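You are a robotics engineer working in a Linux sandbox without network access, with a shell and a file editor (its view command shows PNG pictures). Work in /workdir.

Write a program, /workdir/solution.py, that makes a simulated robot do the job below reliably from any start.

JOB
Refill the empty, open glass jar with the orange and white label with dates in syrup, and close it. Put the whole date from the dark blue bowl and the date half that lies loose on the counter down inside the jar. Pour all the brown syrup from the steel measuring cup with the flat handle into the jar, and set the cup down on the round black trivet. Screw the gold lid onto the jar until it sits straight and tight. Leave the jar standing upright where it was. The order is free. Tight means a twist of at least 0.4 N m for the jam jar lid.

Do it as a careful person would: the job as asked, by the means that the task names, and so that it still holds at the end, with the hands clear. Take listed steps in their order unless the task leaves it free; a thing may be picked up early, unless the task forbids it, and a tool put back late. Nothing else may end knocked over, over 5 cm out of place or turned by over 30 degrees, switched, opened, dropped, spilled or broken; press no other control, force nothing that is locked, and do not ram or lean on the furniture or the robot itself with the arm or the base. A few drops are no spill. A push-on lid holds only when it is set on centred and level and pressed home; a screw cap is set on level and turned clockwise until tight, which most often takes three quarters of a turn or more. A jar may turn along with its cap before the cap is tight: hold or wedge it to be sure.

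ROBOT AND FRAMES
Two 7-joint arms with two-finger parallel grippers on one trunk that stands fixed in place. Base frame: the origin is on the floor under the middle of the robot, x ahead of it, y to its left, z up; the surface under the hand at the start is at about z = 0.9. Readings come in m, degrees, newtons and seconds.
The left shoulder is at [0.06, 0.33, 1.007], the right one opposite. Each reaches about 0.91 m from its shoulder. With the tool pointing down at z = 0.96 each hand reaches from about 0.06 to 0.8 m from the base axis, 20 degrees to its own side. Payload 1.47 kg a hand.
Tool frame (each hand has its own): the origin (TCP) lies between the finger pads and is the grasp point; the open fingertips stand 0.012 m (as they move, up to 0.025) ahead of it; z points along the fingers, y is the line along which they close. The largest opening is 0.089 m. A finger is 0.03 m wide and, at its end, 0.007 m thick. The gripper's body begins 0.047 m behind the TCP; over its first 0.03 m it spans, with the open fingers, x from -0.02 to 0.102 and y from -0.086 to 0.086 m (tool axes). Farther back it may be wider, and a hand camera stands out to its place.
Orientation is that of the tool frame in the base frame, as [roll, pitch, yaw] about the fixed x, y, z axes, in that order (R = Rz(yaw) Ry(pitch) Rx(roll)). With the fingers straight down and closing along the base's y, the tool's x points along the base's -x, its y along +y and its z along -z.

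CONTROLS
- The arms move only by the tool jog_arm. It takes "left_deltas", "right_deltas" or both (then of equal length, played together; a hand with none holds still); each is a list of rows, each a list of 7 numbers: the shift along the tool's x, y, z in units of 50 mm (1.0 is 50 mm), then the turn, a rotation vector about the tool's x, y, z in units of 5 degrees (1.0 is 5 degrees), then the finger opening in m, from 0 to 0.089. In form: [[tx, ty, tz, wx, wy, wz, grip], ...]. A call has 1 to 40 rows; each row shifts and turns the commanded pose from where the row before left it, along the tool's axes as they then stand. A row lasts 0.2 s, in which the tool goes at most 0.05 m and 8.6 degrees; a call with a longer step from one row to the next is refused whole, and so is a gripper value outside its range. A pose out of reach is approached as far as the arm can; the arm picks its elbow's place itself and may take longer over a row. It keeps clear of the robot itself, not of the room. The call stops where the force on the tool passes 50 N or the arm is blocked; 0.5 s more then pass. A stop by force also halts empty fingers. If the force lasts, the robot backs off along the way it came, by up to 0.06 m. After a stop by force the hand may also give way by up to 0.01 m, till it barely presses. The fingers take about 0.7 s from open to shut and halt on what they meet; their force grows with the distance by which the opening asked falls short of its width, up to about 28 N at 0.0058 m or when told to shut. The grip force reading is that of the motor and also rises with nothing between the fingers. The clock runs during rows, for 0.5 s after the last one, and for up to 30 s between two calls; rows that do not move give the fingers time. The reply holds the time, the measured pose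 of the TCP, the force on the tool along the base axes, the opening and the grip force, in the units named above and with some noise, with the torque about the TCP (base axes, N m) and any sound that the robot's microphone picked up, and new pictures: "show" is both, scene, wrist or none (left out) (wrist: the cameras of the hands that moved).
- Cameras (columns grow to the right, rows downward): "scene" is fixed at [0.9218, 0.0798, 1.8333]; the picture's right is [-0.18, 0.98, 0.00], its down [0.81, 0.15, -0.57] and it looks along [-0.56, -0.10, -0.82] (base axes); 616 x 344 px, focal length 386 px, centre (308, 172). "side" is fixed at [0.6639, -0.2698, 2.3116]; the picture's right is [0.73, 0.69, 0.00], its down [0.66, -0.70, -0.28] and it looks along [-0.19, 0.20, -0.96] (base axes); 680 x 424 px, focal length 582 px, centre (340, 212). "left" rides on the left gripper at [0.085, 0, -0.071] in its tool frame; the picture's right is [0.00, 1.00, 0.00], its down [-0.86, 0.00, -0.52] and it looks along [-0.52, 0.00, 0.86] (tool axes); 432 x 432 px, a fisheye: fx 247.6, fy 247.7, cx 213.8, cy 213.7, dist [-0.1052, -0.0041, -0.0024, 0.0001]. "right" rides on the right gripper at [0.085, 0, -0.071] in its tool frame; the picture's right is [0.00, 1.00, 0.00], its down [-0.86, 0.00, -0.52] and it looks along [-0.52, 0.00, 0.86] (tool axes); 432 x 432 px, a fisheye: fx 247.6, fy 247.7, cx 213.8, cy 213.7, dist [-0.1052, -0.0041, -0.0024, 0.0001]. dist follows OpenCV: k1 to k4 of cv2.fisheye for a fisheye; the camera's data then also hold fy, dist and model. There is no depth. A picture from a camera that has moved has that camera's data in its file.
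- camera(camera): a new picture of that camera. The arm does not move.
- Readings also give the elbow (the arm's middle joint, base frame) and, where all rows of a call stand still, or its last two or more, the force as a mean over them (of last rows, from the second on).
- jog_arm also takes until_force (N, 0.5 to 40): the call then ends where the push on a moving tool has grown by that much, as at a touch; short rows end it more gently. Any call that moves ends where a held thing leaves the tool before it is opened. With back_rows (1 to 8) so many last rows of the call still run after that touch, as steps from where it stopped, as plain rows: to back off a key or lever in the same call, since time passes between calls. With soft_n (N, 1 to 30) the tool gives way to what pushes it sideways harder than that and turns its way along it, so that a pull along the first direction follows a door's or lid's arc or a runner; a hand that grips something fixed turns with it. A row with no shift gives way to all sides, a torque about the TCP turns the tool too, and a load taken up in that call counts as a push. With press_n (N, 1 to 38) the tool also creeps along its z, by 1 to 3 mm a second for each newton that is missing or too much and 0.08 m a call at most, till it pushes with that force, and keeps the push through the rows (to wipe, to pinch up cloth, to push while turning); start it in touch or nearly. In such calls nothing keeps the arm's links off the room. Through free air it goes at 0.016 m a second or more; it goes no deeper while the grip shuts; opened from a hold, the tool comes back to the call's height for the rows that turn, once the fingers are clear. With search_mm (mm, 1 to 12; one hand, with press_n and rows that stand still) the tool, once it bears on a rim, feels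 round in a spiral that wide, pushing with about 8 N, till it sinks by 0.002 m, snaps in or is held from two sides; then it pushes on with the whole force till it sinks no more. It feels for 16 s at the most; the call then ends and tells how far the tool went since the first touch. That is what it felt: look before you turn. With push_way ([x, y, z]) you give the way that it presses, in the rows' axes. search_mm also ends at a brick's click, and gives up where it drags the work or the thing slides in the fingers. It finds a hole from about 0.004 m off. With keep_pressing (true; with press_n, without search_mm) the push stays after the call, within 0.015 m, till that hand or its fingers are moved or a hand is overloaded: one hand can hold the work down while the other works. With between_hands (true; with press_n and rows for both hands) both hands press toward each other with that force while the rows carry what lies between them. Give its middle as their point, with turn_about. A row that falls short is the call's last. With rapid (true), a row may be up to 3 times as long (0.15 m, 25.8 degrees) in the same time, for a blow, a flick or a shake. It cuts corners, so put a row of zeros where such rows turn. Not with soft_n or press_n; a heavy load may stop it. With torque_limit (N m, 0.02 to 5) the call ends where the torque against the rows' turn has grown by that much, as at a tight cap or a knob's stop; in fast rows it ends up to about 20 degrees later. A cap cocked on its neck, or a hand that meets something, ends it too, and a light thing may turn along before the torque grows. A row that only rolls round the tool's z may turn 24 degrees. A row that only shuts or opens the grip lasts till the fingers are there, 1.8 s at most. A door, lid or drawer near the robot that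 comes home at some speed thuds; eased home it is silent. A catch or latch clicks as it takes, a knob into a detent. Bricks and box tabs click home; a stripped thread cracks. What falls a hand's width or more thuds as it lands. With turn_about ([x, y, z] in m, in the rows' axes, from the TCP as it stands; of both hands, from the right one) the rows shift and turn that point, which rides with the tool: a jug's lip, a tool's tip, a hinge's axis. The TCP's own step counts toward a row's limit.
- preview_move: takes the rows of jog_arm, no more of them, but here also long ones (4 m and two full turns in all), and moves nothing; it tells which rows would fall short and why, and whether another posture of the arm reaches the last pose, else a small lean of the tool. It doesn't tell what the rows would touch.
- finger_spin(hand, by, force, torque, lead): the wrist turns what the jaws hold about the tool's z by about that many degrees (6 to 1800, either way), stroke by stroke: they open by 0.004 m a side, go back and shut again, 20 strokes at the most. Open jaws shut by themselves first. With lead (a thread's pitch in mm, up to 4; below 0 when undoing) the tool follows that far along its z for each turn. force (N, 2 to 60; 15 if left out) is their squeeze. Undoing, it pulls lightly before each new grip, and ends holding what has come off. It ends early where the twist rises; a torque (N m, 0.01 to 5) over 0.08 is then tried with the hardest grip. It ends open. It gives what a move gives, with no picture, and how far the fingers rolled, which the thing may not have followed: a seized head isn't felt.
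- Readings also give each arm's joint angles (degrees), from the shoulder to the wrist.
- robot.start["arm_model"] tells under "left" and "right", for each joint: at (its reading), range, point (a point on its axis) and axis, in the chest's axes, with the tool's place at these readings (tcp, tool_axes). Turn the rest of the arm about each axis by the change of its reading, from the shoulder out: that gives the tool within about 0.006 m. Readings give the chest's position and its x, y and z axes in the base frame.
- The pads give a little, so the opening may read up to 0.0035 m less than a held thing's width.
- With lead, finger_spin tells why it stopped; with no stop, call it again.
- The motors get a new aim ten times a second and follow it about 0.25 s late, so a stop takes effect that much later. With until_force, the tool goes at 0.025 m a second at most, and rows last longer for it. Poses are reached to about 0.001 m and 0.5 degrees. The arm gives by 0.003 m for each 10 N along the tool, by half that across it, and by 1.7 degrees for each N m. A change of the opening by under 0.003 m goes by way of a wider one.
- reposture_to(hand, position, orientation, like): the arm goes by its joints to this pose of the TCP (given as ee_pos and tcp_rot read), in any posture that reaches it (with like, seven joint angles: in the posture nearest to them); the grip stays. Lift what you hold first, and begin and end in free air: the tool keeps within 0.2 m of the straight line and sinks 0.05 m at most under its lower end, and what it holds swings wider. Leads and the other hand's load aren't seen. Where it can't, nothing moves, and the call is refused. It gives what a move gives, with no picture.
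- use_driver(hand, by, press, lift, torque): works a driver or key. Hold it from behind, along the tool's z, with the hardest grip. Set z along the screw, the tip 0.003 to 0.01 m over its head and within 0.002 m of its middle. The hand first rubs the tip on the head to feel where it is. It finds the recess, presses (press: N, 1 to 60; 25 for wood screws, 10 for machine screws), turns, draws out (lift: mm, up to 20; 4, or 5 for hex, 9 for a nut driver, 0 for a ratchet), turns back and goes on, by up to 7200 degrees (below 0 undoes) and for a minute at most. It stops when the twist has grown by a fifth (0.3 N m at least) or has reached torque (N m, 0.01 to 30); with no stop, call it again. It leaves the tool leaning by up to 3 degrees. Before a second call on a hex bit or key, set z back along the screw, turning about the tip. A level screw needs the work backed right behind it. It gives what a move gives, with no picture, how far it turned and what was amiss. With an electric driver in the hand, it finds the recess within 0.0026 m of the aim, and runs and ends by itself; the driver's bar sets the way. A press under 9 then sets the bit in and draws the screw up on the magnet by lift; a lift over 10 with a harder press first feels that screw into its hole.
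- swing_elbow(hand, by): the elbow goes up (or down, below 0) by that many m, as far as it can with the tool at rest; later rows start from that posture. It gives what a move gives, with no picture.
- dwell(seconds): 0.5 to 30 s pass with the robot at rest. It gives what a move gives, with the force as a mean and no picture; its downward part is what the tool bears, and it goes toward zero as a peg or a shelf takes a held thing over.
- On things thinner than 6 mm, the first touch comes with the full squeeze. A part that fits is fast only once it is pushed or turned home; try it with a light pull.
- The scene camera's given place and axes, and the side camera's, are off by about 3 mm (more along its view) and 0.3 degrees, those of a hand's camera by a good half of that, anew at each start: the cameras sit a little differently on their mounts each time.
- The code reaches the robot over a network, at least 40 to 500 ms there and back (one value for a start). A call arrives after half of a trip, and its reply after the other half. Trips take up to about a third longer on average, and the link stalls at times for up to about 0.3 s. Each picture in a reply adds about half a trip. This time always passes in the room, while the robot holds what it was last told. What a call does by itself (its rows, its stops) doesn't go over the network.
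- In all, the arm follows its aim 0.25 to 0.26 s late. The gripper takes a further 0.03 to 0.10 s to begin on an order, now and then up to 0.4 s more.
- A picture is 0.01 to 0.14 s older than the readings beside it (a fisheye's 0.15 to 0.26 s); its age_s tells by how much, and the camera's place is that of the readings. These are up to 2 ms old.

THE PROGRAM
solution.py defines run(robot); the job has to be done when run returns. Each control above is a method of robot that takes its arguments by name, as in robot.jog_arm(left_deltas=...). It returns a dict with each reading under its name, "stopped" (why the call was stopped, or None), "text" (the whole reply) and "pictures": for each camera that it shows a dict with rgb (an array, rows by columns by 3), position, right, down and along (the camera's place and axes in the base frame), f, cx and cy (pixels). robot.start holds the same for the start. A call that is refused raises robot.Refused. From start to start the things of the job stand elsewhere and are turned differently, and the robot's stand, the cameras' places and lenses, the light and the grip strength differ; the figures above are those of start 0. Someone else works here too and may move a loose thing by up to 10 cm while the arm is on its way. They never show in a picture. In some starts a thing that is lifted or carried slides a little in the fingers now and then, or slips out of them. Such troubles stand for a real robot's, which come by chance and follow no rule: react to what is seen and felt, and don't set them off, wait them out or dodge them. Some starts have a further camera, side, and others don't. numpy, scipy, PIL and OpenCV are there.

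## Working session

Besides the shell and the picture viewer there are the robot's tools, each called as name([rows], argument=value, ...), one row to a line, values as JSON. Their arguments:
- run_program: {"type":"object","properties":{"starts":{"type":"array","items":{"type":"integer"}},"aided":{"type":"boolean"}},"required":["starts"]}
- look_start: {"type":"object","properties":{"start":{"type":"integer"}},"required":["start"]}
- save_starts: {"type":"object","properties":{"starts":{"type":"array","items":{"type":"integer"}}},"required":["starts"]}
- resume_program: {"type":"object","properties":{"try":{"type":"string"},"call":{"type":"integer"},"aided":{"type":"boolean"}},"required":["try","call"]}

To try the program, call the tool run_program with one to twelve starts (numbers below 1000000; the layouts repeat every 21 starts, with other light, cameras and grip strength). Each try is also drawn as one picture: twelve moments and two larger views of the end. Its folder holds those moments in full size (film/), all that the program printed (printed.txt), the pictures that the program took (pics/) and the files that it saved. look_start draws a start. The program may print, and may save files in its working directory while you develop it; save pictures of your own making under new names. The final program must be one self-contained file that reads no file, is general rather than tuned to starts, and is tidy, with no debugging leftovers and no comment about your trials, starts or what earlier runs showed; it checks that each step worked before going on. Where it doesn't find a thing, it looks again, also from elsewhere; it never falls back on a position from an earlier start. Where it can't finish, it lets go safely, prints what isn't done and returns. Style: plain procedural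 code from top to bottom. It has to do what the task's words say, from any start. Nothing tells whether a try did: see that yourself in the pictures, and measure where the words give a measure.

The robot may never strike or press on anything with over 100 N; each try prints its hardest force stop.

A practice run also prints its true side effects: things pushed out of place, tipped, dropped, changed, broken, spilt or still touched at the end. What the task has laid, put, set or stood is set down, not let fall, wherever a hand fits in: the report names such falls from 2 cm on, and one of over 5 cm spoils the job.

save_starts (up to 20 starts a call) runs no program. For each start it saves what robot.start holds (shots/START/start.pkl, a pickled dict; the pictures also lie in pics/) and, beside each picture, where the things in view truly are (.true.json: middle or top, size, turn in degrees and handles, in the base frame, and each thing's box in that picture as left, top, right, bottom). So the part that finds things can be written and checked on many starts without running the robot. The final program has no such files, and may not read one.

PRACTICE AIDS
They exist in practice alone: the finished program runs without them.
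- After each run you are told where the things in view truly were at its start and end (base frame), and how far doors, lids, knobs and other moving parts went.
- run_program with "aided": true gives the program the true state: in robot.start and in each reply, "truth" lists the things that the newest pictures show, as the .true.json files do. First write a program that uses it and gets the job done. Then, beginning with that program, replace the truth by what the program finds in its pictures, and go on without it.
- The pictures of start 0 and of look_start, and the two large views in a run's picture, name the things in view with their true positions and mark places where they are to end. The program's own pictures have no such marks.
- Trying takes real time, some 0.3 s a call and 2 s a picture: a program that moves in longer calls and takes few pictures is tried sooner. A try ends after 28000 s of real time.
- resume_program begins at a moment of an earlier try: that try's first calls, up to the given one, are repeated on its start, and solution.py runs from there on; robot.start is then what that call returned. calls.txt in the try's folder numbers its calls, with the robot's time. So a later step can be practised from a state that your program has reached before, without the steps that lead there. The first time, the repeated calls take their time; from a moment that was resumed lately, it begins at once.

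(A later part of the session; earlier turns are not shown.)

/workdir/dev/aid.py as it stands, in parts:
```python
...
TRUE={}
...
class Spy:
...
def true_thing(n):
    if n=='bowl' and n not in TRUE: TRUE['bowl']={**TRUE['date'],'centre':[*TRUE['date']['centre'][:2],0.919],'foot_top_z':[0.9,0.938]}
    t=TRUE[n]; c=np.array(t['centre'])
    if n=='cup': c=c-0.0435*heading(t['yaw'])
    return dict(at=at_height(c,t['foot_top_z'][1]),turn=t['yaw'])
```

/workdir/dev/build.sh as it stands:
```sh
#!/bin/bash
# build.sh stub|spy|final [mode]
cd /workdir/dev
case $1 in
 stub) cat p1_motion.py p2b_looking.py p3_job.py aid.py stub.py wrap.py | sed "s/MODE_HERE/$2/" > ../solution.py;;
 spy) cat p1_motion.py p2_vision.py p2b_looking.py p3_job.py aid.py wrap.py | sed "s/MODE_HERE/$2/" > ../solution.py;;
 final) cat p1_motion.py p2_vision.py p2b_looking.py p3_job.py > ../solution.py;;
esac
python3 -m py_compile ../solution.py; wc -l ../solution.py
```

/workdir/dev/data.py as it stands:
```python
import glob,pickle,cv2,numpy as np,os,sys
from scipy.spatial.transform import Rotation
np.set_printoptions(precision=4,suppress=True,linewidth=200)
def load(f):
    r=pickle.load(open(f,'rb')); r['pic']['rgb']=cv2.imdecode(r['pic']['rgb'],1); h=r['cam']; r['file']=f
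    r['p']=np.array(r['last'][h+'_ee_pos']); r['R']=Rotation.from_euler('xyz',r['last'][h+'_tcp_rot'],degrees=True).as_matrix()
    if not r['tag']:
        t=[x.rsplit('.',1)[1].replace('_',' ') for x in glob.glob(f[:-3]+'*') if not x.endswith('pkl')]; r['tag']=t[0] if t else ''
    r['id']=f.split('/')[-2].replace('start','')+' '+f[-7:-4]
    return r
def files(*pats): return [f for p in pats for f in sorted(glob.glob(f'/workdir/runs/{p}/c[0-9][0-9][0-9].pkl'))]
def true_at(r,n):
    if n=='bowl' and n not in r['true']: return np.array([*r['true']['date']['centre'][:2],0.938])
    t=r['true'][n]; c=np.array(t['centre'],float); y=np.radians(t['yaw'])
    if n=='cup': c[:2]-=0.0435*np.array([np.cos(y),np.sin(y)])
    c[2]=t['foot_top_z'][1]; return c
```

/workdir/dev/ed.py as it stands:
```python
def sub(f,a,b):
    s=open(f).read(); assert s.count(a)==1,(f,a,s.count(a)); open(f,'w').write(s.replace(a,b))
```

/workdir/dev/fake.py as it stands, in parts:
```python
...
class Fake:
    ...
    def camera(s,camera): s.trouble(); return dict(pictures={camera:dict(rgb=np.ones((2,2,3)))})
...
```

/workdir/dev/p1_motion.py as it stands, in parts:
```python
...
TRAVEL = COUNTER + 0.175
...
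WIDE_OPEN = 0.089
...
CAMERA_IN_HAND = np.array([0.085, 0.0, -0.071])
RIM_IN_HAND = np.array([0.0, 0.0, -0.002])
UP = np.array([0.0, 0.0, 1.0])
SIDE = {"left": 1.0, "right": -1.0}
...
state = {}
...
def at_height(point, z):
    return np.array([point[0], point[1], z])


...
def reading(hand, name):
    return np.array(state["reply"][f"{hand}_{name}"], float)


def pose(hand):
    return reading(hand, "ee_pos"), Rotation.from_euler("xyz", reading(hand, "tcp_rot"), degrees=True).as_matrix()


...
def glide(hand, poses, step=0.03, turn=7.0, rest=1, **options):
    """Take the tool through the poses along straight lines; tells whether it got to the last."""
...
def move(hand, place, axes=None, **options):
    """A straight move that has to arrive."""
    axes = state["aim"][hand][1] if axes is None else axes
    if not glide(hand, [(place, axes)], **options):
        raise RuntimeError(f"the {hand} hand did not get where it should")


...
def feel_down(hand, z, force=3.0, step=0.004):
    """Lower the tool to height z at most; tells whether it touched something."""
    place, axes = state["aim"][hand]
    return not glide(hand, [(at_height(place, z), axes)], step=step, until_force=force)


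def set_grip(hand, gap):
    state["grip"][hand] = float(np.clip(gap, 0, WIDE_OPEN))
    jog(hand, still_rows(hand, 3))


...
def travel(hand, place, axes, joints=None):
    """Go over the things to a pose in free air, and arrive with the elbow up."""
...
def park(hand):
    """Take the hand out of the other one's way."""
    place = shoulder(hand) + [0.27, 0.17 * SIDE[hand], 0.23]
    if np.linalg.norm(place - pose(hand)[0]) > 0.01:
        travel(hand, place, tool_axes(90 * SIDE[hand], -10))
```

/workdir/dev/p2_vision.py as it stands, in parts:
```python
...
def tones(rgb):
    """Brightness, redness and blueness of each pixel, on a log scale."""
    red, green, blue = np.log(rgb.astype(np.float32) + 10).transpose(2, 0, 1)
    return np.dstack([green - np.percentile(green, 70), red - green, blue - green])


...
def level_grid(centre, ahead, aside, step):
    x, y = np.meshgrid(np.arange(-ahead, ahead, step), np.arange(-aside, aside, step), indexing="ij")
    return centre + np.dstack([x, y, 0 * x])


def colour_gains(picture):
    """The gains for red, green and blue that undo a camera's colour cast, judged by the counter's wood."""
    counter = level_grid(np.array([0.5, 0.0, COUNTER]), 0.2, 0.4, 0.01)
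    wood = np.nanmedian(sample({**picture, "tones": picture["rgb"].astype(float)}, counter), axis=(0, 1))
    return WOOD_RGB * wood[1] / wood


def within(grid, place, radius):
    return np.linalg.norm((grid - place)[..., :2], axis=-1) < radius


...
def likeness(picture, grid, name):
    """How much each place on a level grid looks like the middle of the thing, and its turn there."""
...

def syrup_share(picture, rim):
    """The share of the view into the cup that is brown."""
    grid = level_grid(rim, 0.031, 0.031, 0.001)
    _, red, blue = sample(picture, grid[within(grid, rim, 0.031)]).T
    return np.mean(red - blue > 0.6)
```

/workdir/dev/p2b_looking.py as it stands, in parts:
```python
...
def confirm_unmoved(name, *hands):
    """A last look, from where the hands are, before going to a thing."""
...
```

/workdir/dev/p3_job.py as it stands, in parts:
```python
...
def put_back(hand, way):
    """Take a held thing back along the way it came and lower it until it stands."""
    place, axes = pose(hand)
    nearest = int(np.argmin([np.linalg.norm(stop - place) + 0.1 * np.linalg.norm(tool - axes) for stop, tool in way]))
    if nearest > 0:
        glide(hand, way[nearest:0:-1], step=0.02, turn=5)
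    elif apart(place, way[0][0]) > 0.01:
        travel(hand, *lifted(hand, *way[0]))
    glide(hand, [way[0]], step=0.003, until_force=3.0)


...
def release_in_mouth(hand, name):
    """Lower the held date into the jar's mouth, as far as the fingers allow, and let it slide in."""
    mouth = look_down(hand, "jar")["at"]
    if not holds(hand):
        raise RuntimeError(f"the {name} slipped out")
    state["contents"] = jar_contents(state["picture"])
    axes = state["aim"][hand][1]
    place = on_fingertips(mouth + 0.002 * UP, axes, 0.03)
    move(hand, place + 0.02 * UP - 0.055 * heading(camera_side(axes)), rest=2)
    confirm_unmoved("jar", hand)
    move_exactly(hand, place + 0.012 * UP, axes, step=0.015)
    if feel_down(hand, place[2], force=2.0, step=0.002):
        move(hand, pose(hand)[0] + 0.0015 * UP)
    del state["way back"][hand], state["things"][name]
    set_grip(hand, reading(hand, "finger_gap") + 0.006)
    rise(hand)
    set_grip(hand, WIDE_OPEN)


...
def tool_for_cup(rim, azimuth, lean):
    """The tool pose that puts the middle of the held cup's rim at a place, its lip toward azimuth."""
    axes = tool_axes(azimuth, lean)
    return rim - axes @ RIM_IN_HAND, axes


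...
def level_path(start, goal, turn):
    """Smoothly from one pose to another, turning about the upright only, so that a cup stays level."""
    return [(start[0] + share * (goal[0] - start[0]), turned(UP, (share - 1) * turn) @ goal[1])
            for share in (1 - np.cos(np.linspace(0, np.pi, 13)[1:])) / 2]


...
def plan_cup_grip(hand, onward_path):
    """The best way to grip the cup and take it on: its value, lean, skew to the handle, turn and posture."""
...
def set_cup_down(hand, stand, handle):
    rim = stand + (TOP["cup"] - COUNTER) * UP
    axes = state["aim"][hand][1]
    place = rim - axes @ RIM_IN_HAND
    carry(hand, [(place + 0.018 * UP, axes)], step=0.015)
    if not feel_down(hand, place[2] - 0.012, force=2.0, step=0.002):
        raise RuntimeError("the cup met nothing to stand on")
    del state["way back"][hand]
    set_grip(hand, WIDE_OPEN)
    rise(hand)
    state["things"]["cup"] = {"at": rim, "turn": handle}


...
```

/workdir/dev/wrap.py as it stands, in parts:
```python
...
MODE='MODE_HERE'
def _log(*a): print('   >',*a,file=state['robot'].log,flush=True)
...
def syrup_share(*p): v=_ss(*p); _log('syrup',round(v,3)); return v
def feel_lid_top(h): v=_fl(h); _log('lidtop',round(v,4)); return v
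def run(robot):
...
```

View /workdir/runs/036_start7347/film.png

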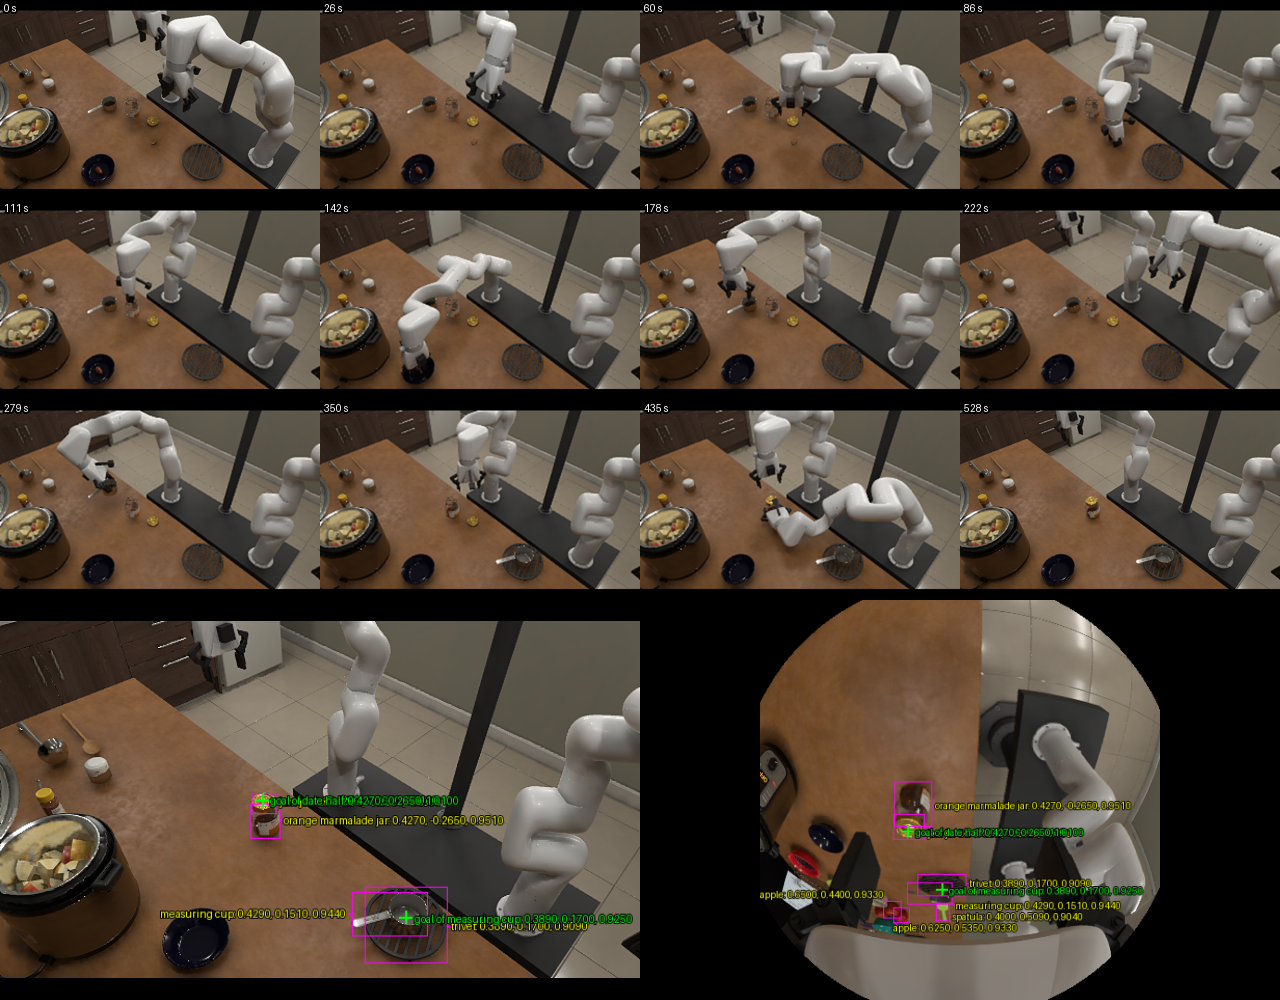

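```bash
cd /workdir; head runs/028*/printed.txt | cut -c1-200; for r in runs/0[123]*; do [ -f $r/log.txt ] && grep -H "held thing left" $r/log.txt | grep -v pinch_gently | sed -E 's/q\[[^]]*\].*//; s/runs.//; s/.log.txt//' | cut -c1-170; done; echo; for r in runs/02[79]* runs/036*; do grep -B1 "carry<take_cup" $r/log.txt | sed -E 's/.* r\[([^]]*)\] F(\[[^]]*\]) T(\[[^]]*\]) g([0-9.]+) ([0-9.]+) q.*/\4:\5/' | tr '\n' ' '; echo -n "$(grep -m1 'carry<take_cup' $r/log.txt | sed -E 's/.* r\[[^ ]+ ([^ ]+) .*/\1/') | "; done
```

```text
==> runs/028_start11/printed.txt <==
20 25 ['ok0/0', 'ok4/-3', 'ok0/-1', 'ok0/-1', 'LOST', 'ok0/0', 'ok0/-1', 'ok0/1']

==> runs/028_start32/printed.txt <==
20 25 ['ok0/0', 'ok3/-2', 'ok0/-0', 'ok0/1', 'ok0/-1', 'ok0/-0', 'ok0/0', 'ok0/-0']

==> runs/028_start36/printed.txt <==
35 -50 ['ok0/-1', 'ok0/-2', 'ok0/-2', 'ok0/-2', 'ok0/0', 'ok0/-0', 'ok0/-0', 'LOST']

==> runs/028_start53/printed.txt <==
20 25 ['ok0/0', 'ok4/-2', 'ok0/-1', 'ok1/-1', 'ok0/0', 'ok0/-1', 'ok0/0', 'ok0/-0']

==> runs/028_start74/printed.txt <==
20 25 ['ok0/-1', 'ok0/-1', 'ok0/1', 'ok0/-0', 'ok0/0', 'ok0/-0', 'ok0/-0', 'ok0/-1']
012_start1:66 swing<travel<camera_over<look_down r t102.7 p[0.4287 -0.0364 1.1238] r[172.9 -3.3 64.2] F[-1 1 5] T[-0.07 -0.07 -0.04] g0.0182 0.0 
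012_start2:65 swing<travel<camera_over<look_down r t107.8 p[0.5150 -0.1468 1.0990] r[175.9 -2.1 47.0] F[0 0 2] T[-0.01 0.01 0.02] g0.0219 0.1 
012_start5:74 move<move_exactly l t112.0 p[0.4016 0.1328 1.0742] r[-179.8 0.2 -30.0] F[1 -0 -1] T[0.01 -0.04 0.00] g0.0213 0.1 
012_start8:65 rise<put_in_jar r t94.9 p[0.6886 -0.0591 1.0707] r[169.0 -4.7 90.3] F[0 0 -0] T[-0.02 -0.03 -0.04] g0.022 0.1 
024_start11:196 carry<take_cup r t359.9 p[0.4060 -0.3180 1.0703] r[179.9 -19.9 86.8] F[0 -0 -0] T[0.00 -0.02 -0.01] g0.0 15.5 
024_start11:246 put_back<let_go r t483.6 p[0.4185 -0.2951 1.0726] r[179.9 -20.2 88.9] F[0 0 -0] T[0.02 0.01 0.01] g0.0 16.9 
024_start15:268 carry<take_cup r t472.1 p[0.4479 -0.4397 1.0758] r[179.9 -34.9 96.0] F[-0 -0 0] T[0.00 -0.02 0.00] g0.0 21.5 
025_start11:8  r t365.6 p[0.4056 -0.3177 1.0101] r[179.8 -19.9 87.2] F[0 0 -0] T[-0.01 0.00 0.00] g0.0 16.0 
027_start3161:106 carry<take_cup r t187.1 p[0.4059 -0.3189 1.0301] r[179.7 -19.9 88.9] F[-1 -1 1] T[0.01 -0.03 -0.02] g0.0 19.0 
027_start3161:146 carry<take_cup r t253.4 p[0.4047 -0.3153 1.0636] r[179.7 -19.9 91.1] F[-0 -0 0] T[0.04 -0.01 -0.02] g0.0 20.6 
028_start11:51  r t97.2 p[0.4107 -0.3148 1.0299] r[179.8 -20.2 85.1] F[1 -1 -0] T[-0.01 0.04 0.02] g0.0002 15.8 
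028_start36:84  r t140.2 p[0.4419 -0.4355 1.0493] r[-179.8 -34.9 101.7] F[0 -0 0] T[0.00 -0.05 0.04] g0.0 21.1 
029_start5416:107 carry<take_cup r t178.3 p[0.4346 -0.3528 1.0405] r[-179.7 -20.0 -75.9] F[-0 -0 0] T[0.02 -0.04 0.01] g0.0002 21.3 
036_start7347:106 carry<take_cup r t203.6 p[0.4862 -0.3898 1.0667] r[179.9 -19.8 125.9] F[1 -1 -1] T[-0.05 0.00 0.00] g0.0 18.9 

0.0773:27.4 0.0773:27.6 -20.0 | 0.0775:24.8 0.0775:25.0 -20.0 | 0.0774:28.2 0.0774:27.8 -20.0 | 0.0782:27.4 0.0782:27.4 -20.1 | 0.0777:27.6 0.0777:28.1 -34.9 | 0.0775:27.7 0.0775:27.6 -20.0 | 0.078:24.8 0.078:24.1 -- 0.0774:24.7 0.0774:24.6 -35.1 | 0.0776:25.7 0.0:19.0 -- 0.0779:26.0 0.0:20.6 -- 0.0775:25.9 0.0775:26.0 -- 0.0778:25.6 0.0778:25.7 -19.9 | 0.0779:27.3 0.0779:27.3 -35.1 | 0.0777:21.6 0.0777:21.7 -20.0 | 0.0775:28.1 0.0775:27.9 -20.0 | 0.0781:27.7 0.0781:27.7 -19.9 | 0.0781:27.5 0.0781:27.8 -20.2 | 0.0776:27.5 0.0776:27.3 -20.1 |  | 0.0781:27.4 0.0781:28.4 -35.1 | 0.078:20.3 0.078:20.9 -20.0 | 0.0778:20.5 0.0778:20.3 -35.0 | 0.0774:27.6 0.0774:27.9 -20.1 | 0.0779:24.7 0.0779:24.6 -34.8 | 0.0781:27.0 0.0781:27.5 -35.0 | 0.0779:27.9 0.0779:27.6 -34.9 | 0.0776:27.0 0.0776:27.5 -20.0 | 0.0776:27.9 0.0002:21.3 -- 0.0778:27.6 0.0778:27.8 -20.0 | 0.0776:25.3 0.0776:25.9 -20.0 | 0.0782:24.4 0.0782:24.3 -20.1 | 0.0774:27.8 0.0774:27.7 -19.9 | 0.0775:27.5 0.0775:27.3 -34.9 | 0.0777:27.8 0.0777:28.5 -20.0 | 0.0777:22.3 0.0777:21.6 -19.8 | 0.0779:23.8 0.0779:24.2 -20.0 | 0.0777:27.7 0.0777:27.7 -20.1 | 0.0775:27.8 0.0775:27.2 -20.0 | 0.078:27.7 0.0775:26.9 -35.1 | 0.0776:27.9 0.0776:28.0 -35.0 | 0.0775:25.7 0.0:18.9 -- 0.0781:24.2 0.0781:24.0 -19.8 | 
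```

```bash
cd /workdir/dev; cat > e17.py <<'E'
def run(robot):
    robot=Spy(robot)
    state.update({"robot": robot, "reply": robot.start, "things": {}, "clutter": KDTree(np.empty((0, 3))),"grip": dict.fromkeys(SIDE, WIDE_OPEN), "mount": dict.fromkeys(SIDE, CAMERA_IN_HAND),"way back": {}})
    state["aim"] = {hand: pose(hand) for hand in SIDE}; h='right'
    state['things']={n:true_thing(n) for n in ('jar','cup','trivet')}; park('left')
    v,lean,skew,turn,q=plan_cup_grip(h,pour_path); out=[]
    for i in range(20):
        deep=(i+1)%2; RIM_IN_HAND[2]=-0.002-0.008*deep
        cup=true_thing('cup'); place,axes=tool_for_cup(cup['at'],cup['turn']+180+skew,lean); above=(at_height(place,TRAVEL),axes)
        if i==0: travel(h,*above,q)
        state['grip'][h]=WIDE_OPEN; move(h,place+0.035*UP,axes,rest=3); move(h,place,axes,step=0.006); set_grip(h,0.081); set_grip(h,0); z0=pose(h)[0][2]; g=reading(h,'finger_gap')
        ok=glide(h,level_path((place,axes),above,0),rest=5); z=pose(h)[0][2]
        if ok:
            robot.camera(camera=h); out.append(f"{'nD'[deep]}{TRUE['cup']['tilt']}/{abs(1000*(TRUE['cup']['centre'][2]-0.926-z+z0)):.0f}"); ok=glide(h,level_path(above,(place+0.012*UP,axes),0))
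            if ok: feel_down(h,place[2]-0.003)
        if not ok: out.append('nD'[deep]+'LOST')
        set_grip(h,WIDE_OPEN); move(h,place+0.07*UP,axes); robot.camera(camera=h)
        if i<2: out.append(float(g))
        if TRUE['cup']['tilt']>5: break
    print(lean,skew,*out)
E
cat p1_motion.py p2_vision.py p2b_looking.py p3_job.py aid.py e17.py > ../solution.py
```

```text
(no output)
```

run_program(starts=[3161,5416,7347,6300,6895], aided=true)

```text
start 3161: the program ran to its end; ended at 379 s after 216 calls; force stops 0; side effects: none; picture: runs/037_start3161/film.png
truly, at the start (base frame, m): date middle [0.693, -0.008, 0.916], turned -90.0 degrees; orange marmalade jar middle [0.375, 0.1, 0.951], turned 42.0 degrees; date half middle [0.504, 0.027, 0.906], turned 156.0 degrees; measuring cup middle [0.387, -0.356, 0.926], turned -117.0 degrees; trivet middle [0.44, 0.316, 0.909], turned -59.0 degrees; jam jar lid middle [0.34, -0.05, 0.907], turned -90.0 degrees
truly, at the end (base frame, m): date middle [0.693, -0.008, 0.916], turned -90.0 degrees; orange marmalade jar middle [0.375, 0.1, 0.951], turned 42.0 degrees; date half middle [0.504, 0.027, 0.906], turned 156.0 degrees; measuring cup middle [0.401, -0.277, 0.926], turned -136.0 degrees; trivet middle [0.44, 0.316, 0.909], turned -59.0 degrees; jam jar lid middle [0.34, -0.05, 0.907], turned -90.0 degrees; minutes dial middle [0.719, -0.325, 0.976], turned to 0.0 degrees (shut 0.0, open 270.0); apple piece middle [0.765, -0.226, 1.047], turned -58.0 degrees; apple piece middle [0.767, -0.278, 1.04], turned 76.0 degrees; spatula middle [0.35, 0.609, 0.904], turned -90.0 degrees; apple piece middle [0.784, -0.276, 1.057], turned 129.0 degrees; date bowl middle [0.693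, -0.008, 0.919], turned -90.0 degrees; apple piece middle [0.796, -0.299, 1.041], turned 93.0 degrees; apple piece middle [0.801, -0.244, 1.055], turned -113.0 degrees; apple piece middle [0.802, -0.195, 1.05], turned -147.0 degrees; apple piece middle [0.827, -0.259, 1.047], turned -56.0 degrees
truly, parts that move: minutes dial turns from 0 (shut) to 270 (open) degrees: 0 at the start, 0 to 0 on the way, 0 at the end; dial turns from 0 (shut) to 355 (open) degrees: 0 at the start, 0 to 0 on the way, 0 at the end; steam key slides from 0 (shut) to 2 (open) mm: -0 at the start, -0 to -0 on the way, -0 at the end; stop key slides from 0 (shut) to 2 (open) mm: -0 at the start, -0 to -0 on the way, -0 at the end; start key slides from 0 (shut) to 2 (open) mm: -0 at the start, -0 to -0 on the way, -0 at the end
35 50 D0/0 0.0775 n2/1 0.0783 D0/0 n0/1 D0/0 n0/1 D0/0 n0/0 D3/1 n0/0 D0/0 n3/1 D0/0 nLOST D0/0 n0/0 D0/1 n0/0 DLOST n0/0

start 5416: the program ran to its end; ended at 383 s after 219 calls; force stops 0; side effects: none; picture: runs/037_start5416/film.png
truly, at the start (base frame, m): date middle [0.743, -0.058, 0.916], turned -90.0 degrees; orange marmalade jar middle [0.43, -0.003, 0.951], turned -113.0 degrees; date half middle [0.546, 0.153, 0.906], turned 49.0 degrees; measuring cup middle [0.425, -0.311, 0.926], turned 105.0 degrees; trivet middle [0.369, 0.168, 0.909], turned 163.0 degrees; jam jar lid middle [0.39, -0.1, 0.907], turned -90.0 degrees
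truly, at the end (base frame, m): date middle [0.743, -0.058, 0.916], turned -90.0 degrees; orange marmalade jar middle [0.43, -0.003, 0.951], turned -113.0 degrees; date half middle [0.546, 0.153, 0.906], turned 49.0 degrees; measuring cup middle [0.426, -0.331, 0.926], turned 104.0 degrees; trivet middle [0.369, 0.168, 0.909], turned 163.0 degrees; jam jar lid middle [0.39, -0.1, 0.907], turned -90.0 degrees; minutes dial middle [0.769, -0.375, 0.976], turned to 0.0 degrees (shut 0.0, open 270.0); spatula middle [0.4, 0.559, 0.904], turned -90.0 degrees; apple piece middle [0.817, -0.328, 1.04], turned 76.0 degrees; apple piece middle [0.822, -0.295, 1.025], turned -108.0 degrees; apple piece middle [0.815, -0.276, 1.047], turned -58.0 degrees; apple piece middle [0.834, -0.326, 1.057], turned 129.0 degrees; apple piece middle [0.846, -0.349, 1.041], turned 93.0 degrees; dial middle [0.65, -0.72, 0.948], turned to 0.0 degrees (shut 0.0, open 355.0); apple piece middle [0.841, -0.255, 1.031], turned -137.0 degrees; kitchen timer middle [0.65, -0.72, 0.917], turned -80.0 degrees
truly, parts that move: minutes dial turns from 0 (shut) to 270 (open) degrees: 0 at the start, 0 to 0 on the way, 0 at the end; dial turns from 0 (shut) to 355 (open) degrees: 0 at the start, 0 to 0 on the way, 0 at the end; stop key slides from 0 (shut) to 2 (open) mm: -0 at the start, -0 to -0 on the way, -0 at the end; start key slides from 0 (shut) to 2 (open) mm: -0 at the start, -0 to -0 on the way, -0 at the end
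20 0 D0/0 0.0775 n0/0 0.0776 D0/0 n0/0 D0/0 n0/0 D0/0 nLOST D0/0 n0/1 D0/0 n0/0 D4/1 n0/0 D0/1 n0/0 D0/0 n0/0 D0/0 n0/0

start 7347: the program ran to its end; ended at 412 s after 222 calls; force stops 0; side effects: none; picture: runs/037_start7347/film.png
truly, at the start (base frame, m): date middle [0.743, -0.108, 0.916], turned -90.0 degrees; orange marmalade jar middle [0.428, -0.267, 0.951], turned -143.0 degrees; date half middle [0.471, -0.054, 0.906], turned -3.0 degrees; measuring cup middle [0.528, -0.394, 0.926], turned -3.0 degrees; trivet middle [0.389, 0.17, 0.909], turned 23.0 degrees; jam jar lid middle [0.39, -0.15, 0.907], turned -90.0 degrees
truly, at the end (base frame, m): date middle [0.743, -0.108, 0.916], turned -90.0 degrees; orange marmalade jar middle [0.428, -0.267, 0.951], turned -143.0 degrees; date half middle [0.471, -0.054, 0.906], turned -3.0 degrees; measuring cup middle [0.508, -0.394, 0.926], turned 15.0 degrees; trivet middle [0.389, 0.17, 0.909], turned 23.0 degrees; jam jar lid middle [0.39, -0.15, 0.907], turned -90.0 degrees; pressure key middle [0.759, -0.386, 1.053], slid to -0.0 (shut 0.0, open 0.002); minutes dial middle [0.769, -0.425, 0.976], turned to 0.0 degrees (shut 0.0, open 270.0); spatula middle [0.4, 0.509, 0.904], turned -90.0 degrees; apple piece middle [0.817, -0.378, 1.04], turned 76.0 degrees; apple piece middle [0.815, -0.326, 1.047], turned -58.0 degrees; apple piece middle [0.835, -0.376, 1.057], turned 129.0 degrees; apple piece middle [0.846, -0.399, 1.041], turned 93.0 degrees; apple piece middle [0.841, -0.305, 1.031], turned -137.0 degrees; apple piece middle [0.851, -0.344, 1.055], turned -113.0 degrees; apple piece middle [0.852, -0.295, 1.05], turned -147.0 degrees
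truly, parts that move: pressure key slides from 0 (shut) to 2 (open) mm: -0 at the start, -0 to -0 on the way, -0 at the end; minutes dial turns from 0 (shut) to 270 (open) degrees: 0 at the start, 0 to 0 on the way, 0 at the end
20 -50 D0/0 0.078 n0/0 0.0777 D0/0 n3/1 D0/0 n0/0 D0/0 n0/0 D0/0 n0/0 D0/0 n0/0 D1/19 n4/0 D0/0 n0/0 D2/0 n0/0 D4/1 n0/0

start 6300: the program ran to its end; ended at 375 s after 213 calls; force stops 0; side effects: none; picture: runs/037_start6300/film.png
truly, at the start (base frame, m): date middle [0.693, -0.058, 0.916], turned -90.0 degrees; orange marmalade jar middle [0.491, 0.052, 0.951], turned -177.0 degrees; date half middle [0.309, 0.081, 0.906], turned 168.0 degrees; measuring cup middle [0.455, -0.251, 0.926], turned 98.0 degrees; trivet middle [0.359, 0.233, 0.909], turned -5.0 degrees; jam jar lid middle [0.34, -0.1, 0.907], turned -90.0 degrees; pressure key middle [0.709, -0.336, 1.053], slid to -0.0 (shut 0.0, open 0.002)
truly, at the end (base frame, m): date middle [0.693, -0.058, 0.916], turned -90.0 degrees; orange marmalade jar middle [0.491, 0.052, 0.951], turned -177.0 degrees; date half middle [0.309, 0.081, 0.906], turned 168.0 degrees; measuring cup middle [0.456, -0.313, 0.926], turned 109.0 degrees; trivet middle [0.359, 0.233, 0.909], turned -5.0 degrees; stop key middle [0.709, -0.336, 1.004], slid to -0.0 (shut 0.0, open 0.002); pressure key middle [0.709, -0.336, 1.053], slid to -0.0 (shut 0.0, open 0.002); minutes dial middle [0.719, -0.375, 0.976], turned to 0.0 degrees (shut 0.0, open 270.0); apple piece middle [0.767, -0.328, 1.04], turned 76.0 degrees; jam jar lid middle [0.34, -0.1, 0.907], turned -90.0 degrees; apple piece middle [0.765, -0.276, 1.047], turned -58.0 degrees; apple piece middle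 [0.785, -0.326, 1.057], turned 129.0 degrees; apple piece middle [0.796, -0.349, 1.041], turned 93.0 degrees; apple piece middle [0.791, -0.255, 1.031], turned -137.0 degrees; spatula middle [0.35, 0.559, 0.904], turned -90.0 degrees; apple piece middle [0.801, -0.294, 1.055], turned -113.0 degrees
truly, parts that move: pressure key slides from 0 (shut) to 2 (open) mm: -0 at the start, -0 to -0 on the way, -0 at the end; steam key slides from 0 (shut) to 2 (open) mm: -0 at the start, -0 to -0 on the way, -0 at the end; minutes dial turns from 0 (shut) to 270 (open) degrees: 0 at the start, 0 to 0 on the way, 0 at the end; stop key slides from 0 (shut) to 2 (open) mm: -0 at the start, -0 to -0 on the way, -0 at the end; start key slides from 0 (shut) to 2 (open) mm: -0 at the start, -0 to -0 on the way, -0 at the end; warm key slides from 0 (shut) to 2 (open) mm: -0 at the start, -0 to -0 on the way, -0 at the end
20 0 D0/0 0.0776 n0/1 0.0776 D0/0 n0/0 D0/0 n0/0 DLOST n0/0 DLOST n3/1 D0/1 n0/0 D0/0 n0/0 D0/0 n0/0 DLOST n4/2 D0/0 n4/2

start 6895: the program ran to its end; ended at 394 s after 222 calls; force stops 0; side effects: none; picture: runs/037_start6895/film.png
truly, at the start (base frame, m): date middle [0.693, -0.058, 0.916], turned -90.0 degrees; orange marmalade jar middle [0.355, -0.206, 0.951], turned -110.0 degrees; date half middle [0.351, 0.03, 0.906], turned -98.0 degrees; measuring cup middle [0.449, -0.376, 0.926], turned 120.0 degrees; trivet middle [0.503, 0.177, 0.909], turned -103.0 degrees; jam jar lid middle [0.34, -0.1, 0.907], turned -90.0 degrees
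truly, at the end (base frame, m): date middle [0.693, -0.058, 0.916], turned -90.0 degrees; orange marmalade jar middle [0.355, -0.206, 0.951], turned -110.0 degrees; date half middle [0.351, 0.03, 0.906], turned -98.0 degrees; measuring cup middle [0.451, -0.375, 0.926], turned 120.0 degrees; trivet middle [0.503, 0.177, 0.909], turned -103.0 degrees; steam key middle [0.709, -0.336, 1.032], slid to -0.0 (shut 0.0, open 0.002); stop key middle [0.709, -0.336, 1.004], slid to -0.0 (shut 0.0, open 0.002); pressure key middle [0.709, -0.336, 1.053], slid to -0.0 (shut 0.0, open 0.002); minutes dial middle [0.719, -0.375, 0.976], turned to 0.0 degrees (shut 0.0, open 270.0); apple piece middle [0.785, -0.326, 1.057], turned 129.0 degrees; apple piece middle [0.765, -0.276, 1.047], turned -58.0 degrees; apple piece middle [0.796, -0.349, 1.041], turned 93.0 degrees; spatula middle [0.35, 0.559, 0.904], turned -90.0 degrees; dial middle [0.6, -0.72, 0.948], turned to 0.0 degrees (shut 0.0, open 355.0); kitchen timer middle [0.6, -0.72, 0.917], turned -80.0 degrees; apple piece middle [0.801, -0.294, 1.055], turned -113.0 degrees
truly, parts that move: pressure key slides from 0 (shut) to 2 (open) mm: -0 at the start, -0 to -0 on the way, -0 at the end; steam key slides from 0 (shut) to 2 (open) mm: -0 at the start, -0 to -0 on the way, -0 at the end; minutes dial turns from 0 (shut) to 270 (open) degrees: 0 at the start, 0 to 0 on the way, 0 at the end; dial turns from 0 (shut) to 355 (open) degrees: 0 at the start, 0 to 0 on the way, 0 at the end; stop key slides from 0 (shut) to 2 (open) mm: -0 at the start, -0 to -0 on the way, -0 at the end; warm key slides from 0 (shut) to 2 (open) mm: -0 at the start, -0 to -0 on the way, -0 at the end; start key slides from 0 (shut)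 to 2 (open) mm: -0 at the start, -0 to -0 on the way, -0 at the end
20 0 D0/0 0.0771 n0/0 0.0776 D0/0 n0/1 D0/0 n0/0 D0/0 n0/0 D0/0 n0/0 D0/0 n0/0 D0/0 n0/0 D0/0 n0/0 D0/0 n0/0 D0/0 n0/0
```

```bash
cd /workdir/dev; cat > t_sunk.py <<'E'
from data import *
exec(open('p1_motion.py').read()); exec(open('p2_vision.py').read())
def sunk(picture, rim):
    drops=np.arange(-0.002,0.024,0.002)
    fits=[]
    for d in drops:
        G=level_grid(rim-d*UP,0.055,0.055,0.001); fits.append(np.nanmax(np.nan_to_num(likeness(picture,G,'cup')[0])[within(G,rim,0.005)]))
    return drops[np.argmax(fits)],np.array(fits)
for run in sorted({f.split('/')[-2] for f in files(*sys.argv[1:])}):
    gains={}; out=[]
    for f in files(run):
        r=load(f); p=r['pic']; h=r['cam']
        if h not in gains: gains[h]=colour_gains(p) if 'survey' in r['who'] else 1
        c=true_at(r,'cup')
        if c[2]<1.02 or ('confirm_unmoved<pour' not in r['who'] and '037' not in run): continue
        p['tones']=tones(p['rgb']*gains[h]); state['things']={}
        if '037' in run:
            rim=c+0.012*UP; d,fits=sunk(p,rim); out.append(f"{d*1000:.0f}")
        else:
            rim=r['p']+r['R']@RIM_IN_HAND; d,fits=sunk(p,rim); out.append(f"{d*1000:.0f}({(rim[2]-c[2])*1000:.0f}) {fits[:4].max():.2f}/{fits[5:].max():.2f};")
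    print(run[9:],*out,end='\n' if '037' in run else ' ')
E
python3 t_sunk.py '027*' '029*' '036*'; echo; python3 t_sunk.py '037*'
```

```text
3150 -2(-1) 0.50/0.38; 3152 0(-3) 0.61/0.41; 3153 4(0) 0.51/0.43; 3155 -2(0) 0.58/0.34; 3156 -2(-1) 0.59/0.37; 3157 0(1) 0.56/0.40; 3158 4(-1) 0.55/0.45; 3161 -2(-0) 0.49/0.36; 3166 0(-4) 0.58/0.46; 3167 0(1) 0.63/0.39; 3168 6(3) 0.48/0.55; 3169 -2(0) 0.46/0.36; 4264 2(0) 0.54/0.45; 4456 2(1) 0.55/0.39; 4584 4776 2(-1) 0.56/0.45; 4840 4(1) 0.57/0.47; 4904 2(-0) 0.55/0.47; 5032 -2(-0) 0.61/0.38; 5096 -2(-1) 0.57/0.37; 5160 -2(-1) 0.52/0.31; 5224 2(1) 0.57/0.42; 5288 -2(0) 0.59/0.35; 5416 2(-3) 0.57/0.41; 21004 2(1) 0.50/0.40; 21014 2(1) 0.63/0.41; 21018 4(1) 0.56/0.47; 4584 -2(-0) 0.60/0.40; 6300 -2(-1) 0.49/0.34; 6449 2(0) 0.61/0.39; 6597 -2(-5) 0.47/0.33; 6746 2(0) 0.59/0.46; 6895 0(1) 0.54/0.40; 7043 -2(-4) 0.56/0.41; 7188 -2(1) 0.59/0.33; 7347 0(-1) 0.58/0.43; 
3161 14 14 16 10 14 10 14 10 18 10 14 14 14 14 10 14 10 10
5416 14 14 14 14 14 14 14 14 14 14 14 18 14 14 14 14 14 14 14
6300 10 10 10 10 10 10 10 14 12 10 10 10 10 10 16 10 16
6895 10 10 10 10 10 10 10 10 12 10 10 10 10 10 12 10 10 10 10 10
7347 12 12 12 14 12 12 12 12 12 12 12 12 12 16 12 12 14 12 16 12
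```

```bash
cd /workdir/dev; python3 - <<'E'
from ed import sub
sub('p2_vision.py','''def syrup_share(''','''def cup_slide(picture, rim):
    """How far the held cup's rim is below the place where it was gripped."""
    drops, fits = np.arange(0, 0.023, 0.002), []
    for drop in drops:
        grid = level_grid(rim - drop * UP, 0.055, 0.055, 0.001)
        fits.append(np.nan_to_num(likeness(picture, grid, "cup")[0])[within(grid, rim, 0.005)].max())
    return drops[np.argmax(fits)]


def syrup_share(''')
sub('p3_job.py','''    confirm_unmoved("jar", hand)
    level_stops''','''    confirm_unmoved("jar", hand)
    if cup_slide(state["picture"], pose(hand)[0] + axes @ RIM_IN_HAND) > 0.009:
        raise RuntimeError("the cup has slid in the fingers")
    level_stops''')
sub('p3_job.py','''        glide(hand, way[nearest:0:-1], step=0.02, turn=5)''','''        glide(hand, [stop for stop in way[nearest:0:-1] if stop[0][2] > way[0][0][2] + 0.02], step=0.02, turn=5)''')
sub('p3_job.py','''[(place + 0.018 * UP, axes)], step=0.015)''','''[(place + 0.022 * UP, axes)], step=0.015)''')
E
python3 - <<'E'
from data import *
for run in sorted({f.split('/')[-2] for f in files('01[1-9]*','02*','036*')}):
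    last={}; out=[]
    for f in files(run):
        r=pickle.load(open(f,'rb'))
        for n,t in r['true'].items():
            c=np.array(t['centre'])
            if n in last and c[2]<0.96 and abs(c[2]-last[n][2])<0.003 and np.linalg.norm(c-last[n])>0.012 and not('date' in n and np.linalg.norm(c[:2]-r['true']['jar']['centre'][:2])<0.035): out.append((f[-7:-4],n,(c-last[n]).round(3)[:2].tolist()))
            last[n]=c
    if out and '028' not in run: print(run,out)
E
```

```text
012_start4 [('108', 'jar', [-0.018, 0.029])]
012_start8 [('066', 'date', [0.013, 0.033])]
014_start1030 [('044', 'date half', [-0.043, -0.012]), ('203', 'lid', [-0.026, 0.056])]
014_start2047 [('048', 'date half', [-0.092, -0.085]), ('205', 'lid', [0.028, -0.008])]
014_start23 [('206', 'lid', [0.076, 0.004])]
014_start3011 [('047', 'date half', [-0.004, -0.063]), ('206', 'lid', [0.022, -0.022])]
014_start4045 [('045', 'date half', [0.076, -0.04]), ('202', 'lid', [0.045, -0.026])]
014_start5012 [('043', 'date half', [-0.004, -0.111]), ('200', 'lid', [0.061, 0.067])]
023_start13 [('060', 'date half', [-0.034, -0.414])]
023_start14 [('061', 'date half', [0.118, 0.038]), ('138', 'lid', [-0.013, -0.008]), ('239', 'lid', [0.081, 0.191])]
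023_start15 [('060', 'date half', [-0.164, -0.091])]
024_start11 [('061', 'date half', [-0.042, -0.001]), ('204', 'cup', [0.015, 0.023])]
024_start13 [('060', 'date half', [0.024, -0.331]), ('177', 'date', [0.02, 0.006]), ('193', 'date', [0.022, -0.013]), ('307', 'lid', [0.111, 0.03])]
024_start14 [('061', 'date half', [0.173, -0.035]), ('238', 'lid', [0.104, 0.213]), ('268', 'lid', [-0.034, 0.019])]
024_start15 [('061', 'date half', [-0.05, 0.08]), ('124', 'date half', [0.013, -0.022]), ('276', 'cup', [-0.003, 0.062]), ('348', 'lid', [0.069, 0.19]), ('379', 'lid', [0.039, 0.009])]
027_start3161 [('155', 'cup', [0.017, 0.022]), ('267', 'jar', [-0.01, 0.008])]
036_start7347 [('115', 'cup', [-0.01, 0.027])]
```

```bash
cd /workdir/dev; python3 - <<'E'
from ed import sub
sub('wrap.py',"def feel_lid_top(h)","""_cs=cup_slide; _once=set()
def cup_slide(*p):
    v=_cs(*p); _log('slide',round(v,3))
    if 'slid' in MODE and 's' not in _once: _once.add('s'); return 0.02
    return v
_cu=confirm_unmoved
def confirm_unmoved(name,*h):
    if 'slid' in MODE and name=='trivet' and 't' not in _once: _once.add('t'); raise RuntimeError('pretend trivet moved')
    _cu(name,*h)
def feel_lid_top(h)""")
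E
./build.sh spy slid
```

```text
1330 ../solution.py
```

run_program(starts=[8411,8520], aided=true)

```text
start 8411: the program ran to its end; ended at 620 s after 340 calls; force stops 0; side effects: none; picture: runs/038_start8411/film.png
truly, at the start (base frame, m): date middle [0.693, -0.008, 0.916], turned -90.0 degrees; orange marmalade jar middle [0.375, 0.1, 0.951], turned 42.0 degrees; date half middle [0.504, 0.027, 0.906], turned 156.0 degrees; measuring cup middle [0.387, -0.356, 0.926], turned -117.0 degrees; trivet middle [0.44, 0.316, 0.909], turned -59.0 degrees; jam jar lid middle [0.34, -0.05, 0.907], turned -90.0 degrees
truly, at the end (base frame, m): date middle [0.382, 0.105, 0.914], turned -38.0 degrees; orange marmalade jar middle [0.372, 0.097, 0.951], turned 35.0 degrees; date half middle [0.378, 0.084, 0.914], turned -19.0 degrees; measuring cup middle [0.402, 0.295, 0.944], turned -154.0 degrees; trivet middle [0.44, 0.316, 0.909], turned -59.0 degrees; spatula middle [0.35, 0.609, 0.904], turned -90.0 degrees; apple middle [0.6, 0.54, 0.933], turned -40.0 degrees; apple middle [0.575, 0.635, 0.933], turned 10.0 degrees; dial middle [0.6, -0.67, 0.948], turned to 0.0 degrees (shut 0.0, open 355.0)
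truly, parts that move: dial turns from 0 (shut) to 355 (open) degrees: 0 at the start, 0 to 0 on the way, 0 at the end; pressure key slides from 0 (shut) to 2 (open) mm: -0 at the start, -0 to -0 on the way, -0 at the end; steam key slides from 0 (shut) to 2 (open) mm: -0 at the start, -0 to -0 on the way, -0 at the end; minutes dial turns from 0 (shut) to 270 (open) degrees: 0 at the start, 0 to 0 on the way, 0 at the end; stop key slides from 0 (shut) to 2 (open) mm: -0 at the start, -0 to -0 on the way, -0 at the end; simmer key slides from 0 (shut) to 2 (open) mm: -0 at the start, -0 to -0 on the way, -0 at the end; warm key slides from 0 (shut) to 2 (open) mm: -0 at the start, -0 to -0 on the way, -0 at the end; start key slides from 0 (shut) to 2 (open) mm: -0 at the start, -0 to -0 on the way, -0 at the end
At 180 s: the cup has slid in the fingers.
At 300 s: pretend trivet moved.
At 366 s: the cup is not where it was.
The lid was turned by 251 degrees and bore a twist of 0.72 N m.
The jar is filled and closed.

start 8520: the program ran to its end; ended at 605 s after 303 calls; force stops 0; side effects: none; picture: runs/038_start8520/film.png
truly, at the start (base frame, m): date middle [0.693, -0.108, 0.916], turned -90.0 degrees; orange marmalade jar middle [0.335, 0.011, 0.951], turned -97.0 degrees; date half middle [0.479, 0.025, 0.906], turned -69.0 degrees; measuring cup middle [0.485, -0.462, 0.926], turned -34.0 degrees; trivet middle [0.417, 0.214, 0.909], turned -54.0 degrees; jam jar lid middle [0.34, -0.15, 0.907], turned -90.0 degrees
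truly, at the end (base frame, m): date middle [0.323, 0.014, 0.916], turned -47.0 degrees; orange marmalade jar middle [0.336, 0.011, 0.951], turned -98.0 degrees; date half middle [0.352, -0.001, 0.91], turned -125.0 degrees; measuring cup middle [0.456, 0.202, 0.944], turned -17.0 degrees; trivet middle [0.417, 0.214, 0.909], turned -54.0 degrees; spatula middle [0.35, 0.509, 0.904], turned -90.0 degrees; apple middle [0.575, 0.535, 0.933], turned 10.0 degrees; apple middle [0.6, 0.44, 0.933], turned -40.0 degrees; pressure key middle [0.709, -0.387, 1.053], slid to -0.0 (shut 0.0, open 0.002); steam key middle [0.709, -0.387, 1.032], slid to -0.0 (shut 0.0, open 0.002)
truly, parts that move: minutes dial turns from 0 (shut) to 270 (open) degrees: 0 at the start, 0 to 0 on the way, 0 at the end; pressure key slides from 0 (shut) to 2 (open) mm: -0 at the start, -0 to -0 on the way, -0 at the end; steam key slides from 0 (shut) to 2 (open) mm: -0 at the start, -0 to -0 on the way, -0 at the end; stop key slides from 0 (shut) to 2 (open) mm: -0 at the start, -0 to -0 on the way, -0 at the end; simmer key slides from 0 (shut) to 2 (open) mm: -0 at the start, -0 to -0 on the way, -0 at the end; warm key slides from 0 (shut) to 2 (open) mm: -0 at the start, -0 to -0 on the way, -0 at the end; start key slides from 0 (shut) to 2 (open) mm: -0 at the start, -0 to -0 on the way, -0 at the end; top left drawer unit drawer slides from 0 (shut) to 475 (open) mm: 0 at the start, 0 to 0 on the way, 0 at the end
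At 193 s: the cup has slid in the fingers.
At 317 s: pretend trivet moved.
The lid was turned by 251 degrees and bore a twist of 0.62 N m.
The jar is filled and closed.
```

```bash
cd /workdir; grep -n -E "# (cup|jar|lid)|> (near|any) cup|> slide|lidtop" runs/038_start8411/log.txt | cut -c1-110; grep -E "twist|tighten|<set_lid_on|^[0-9]+ set_lid_on" runs/038_start8411/log.txt | grep -v camera | sed -E 's/q\[[^]]*\]//; s/ r\[[^]]*\]//; s/<screw_lid_tight//' | cut -c1-170 | tail -32
```

```text
2:      # jar [0.375, 0.1, 0.951] 42.0 0
4:      # cup [0.387, -0.356, 0.926] -117.0 0
6:      # lid [0.34, -0.05, 0.907] -90.0 0
30:   > any cup [ 0.408 -0.32   0.952] 242 0.47 [ 1.3 -2.8  0. ]
139:   > near cup [ 0.4054 -0.318   0.952 ] 244 0.71 [-1.4 -0.8  0. ]
144:   > near cup [ 0.4065 -0.3194  0.952 ] 242 0.59 [-0.2 -2.1  0. ]
152:      # cup [0.455, 0.023, 1.054] -77.0 0
154:   > slide 0.0
166:      # cup [0.384, -0.352, 0.926] -119.0 0
185:   > any cup [ 0.404 -0.314  0.952] 242 0.5 [-1.1 -0.   0. ]
195:   > near cup [ 0.4036 -0.3151  0.952 ] 242 0.73 [-1.5 -1.2  0. ]
201:   > near cup [ 0.4046 -0.3164  0.952 ] 240 0.61 [-0.5 -2.5  0. ]
209:      # cup [0.453, 0.02, 1.052] -79.0 0
211:   > slide 0.0
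219:      # cup [0.424, 0.035, 1.044] -79.0 7
234:      # cup [0.379, -0.352, 0.926] -119.0 0
253:   > any cup [ 0.402 -0.312  0.952] 240 0.52 [1.9 2.  0. ]
259:   > near cup [ 0.3988 -0.3154  0.952 ] 242 0.69 [-1.3 -1.5  0. ]
264:      # cup [0.306, -0.374, 0.926] -124.0 0
265:   > near cup [ 0.339  -0.3378  0.952 ] 210 0.22 [8.7 0.1 0. ]
293:   > any cup [ 0.332 -0.336  0.952] 236 0.48 [1.7 1.9 0. ]
299:   > near cup [ 0.3295 -0.3384  0.952 ] 236 0.7 [-0.8 -0.4  0. ]
304:   > near cup [ 0.3303 -0.34    0.952 ] 236 0.59 [-0.  -2.1  0. ]
312:      # cup [0.401, 0.294, 1.054] -154.0 0
322:      # cup [0.402, 0.295, 0.944] -154.0 0
323:   > near cup [0.4403 0.3135 0.97  ] 206 0.59 [-0.8 -0.6  0. ]
340:      # lid [0.452, 0.134, 1.06] 168.0 0
344:      # lid [0.428, 0.125, 1.032] 168.0 0
355:      # jar [0.373, 0.099, 0.951] 43.0 0
357:      # lid [0.373, 0.099, 1.002] 168.0 0
364:   > lidtop 1.0094
431:      # jar [0.372, 0.097, 0.951] 35.0 0
433:      # lid [0.372, 0.097, 1.0] -103.0 0
440:   > lidtop 1.0066
253 set_grip<set_lid_on l t461.1 p[0.3382 -0.0491 0.9225] F[-1 -0 1] T[0.01 -0.04 0.00] g0.0612 26.2   
254 rise<set_lid_on l t463.3 p[0.3404 -0.0487 1.0762] F[1 0 0] T[0.02 0.00 0.03] g0.0612 26.2   
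258 move<set_lid_on l t469.4 p[0.4293 0.1254 1.0477] F[0 0 -1] T[-0.01 0.00 0.01] g0.0612 26.0   
262 feel_down<set_lid_on l t475.6 p[0.3739 0.0993 1.0179] F[0 1 0] T[0.00 0.01 0.03] g0.0612 26.4  stopped in row 11 (left hand): the force on the tool changed by as much
263 set_grip<set_lid_on l t477.0 p[0.3739 0.0993 1.0179] F[-0 1 -0] T[-0.02 0.00 -0.03] g0.0766 0.0   
264 rise<set_lid_on l t478.4 p[0.3760 0.0984 1.0751] F[0 0 0] T[0.03 0.02 -0.02] g0.0766 0.1   
297 twist r t537.6 p[0.3732 0.0989 1.0153] F[2 -0 6] T[-0.32 -0.05 0.05] g0.0603 25.9   
302 twist r t549.5 p[0.3720 0.0987 1.0158] F[0 -2 5] T[-0.02 -0.01 0.07] g0.0609 26.0   
307 twist r t561.2 p[0.3723 0.0990 1.0151] F[1 -2 4] T[-0.08 0.01 0.06] g0.0612 25.9   
312 twist r t571.3 p[0.3737 0.0998 1.0149] F[0 -1 -0] T[0.00 0.02 -0.16] g0.0609 25.6  stopped in row 12 (right hand): the torque grew by the amount asked; the commanded 
317 tighten r t578.3 p[0.3719 0.0987 1.0164] F[3 -1 -0] T[0.01 -0.04 0.42] g0.0611 26.2   
318 tighten r t579.5 p[0.3724 0.0992 1.0163] F[1 -2 1] T[-0.04 0.04 0.54] g0.0611 25.6   
319 tighten r t580.7 p[0.3722 0.0995 1.0164] F[2 1 1] T[0.02 -0.01 0.53] g0.0611 26.0   
320 tighten r t582.6 p[0.3720 0.0992 1.0168] F[2 2 -1] T[0.07 -0.10 0.45] g0.0611 25.6   
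321 tighten r t583.9 p[0.3717 0.0988 1.0166] F[1 -0 -0] T[-0.01 -0.05 0.50] g0.0611 25.9   
322 tighten r t585.2 p[0.3723 0.0983 1.0168] F[-1 1 -1] T[0.00 -0.05 0.72] g0.0611 25.8   
```

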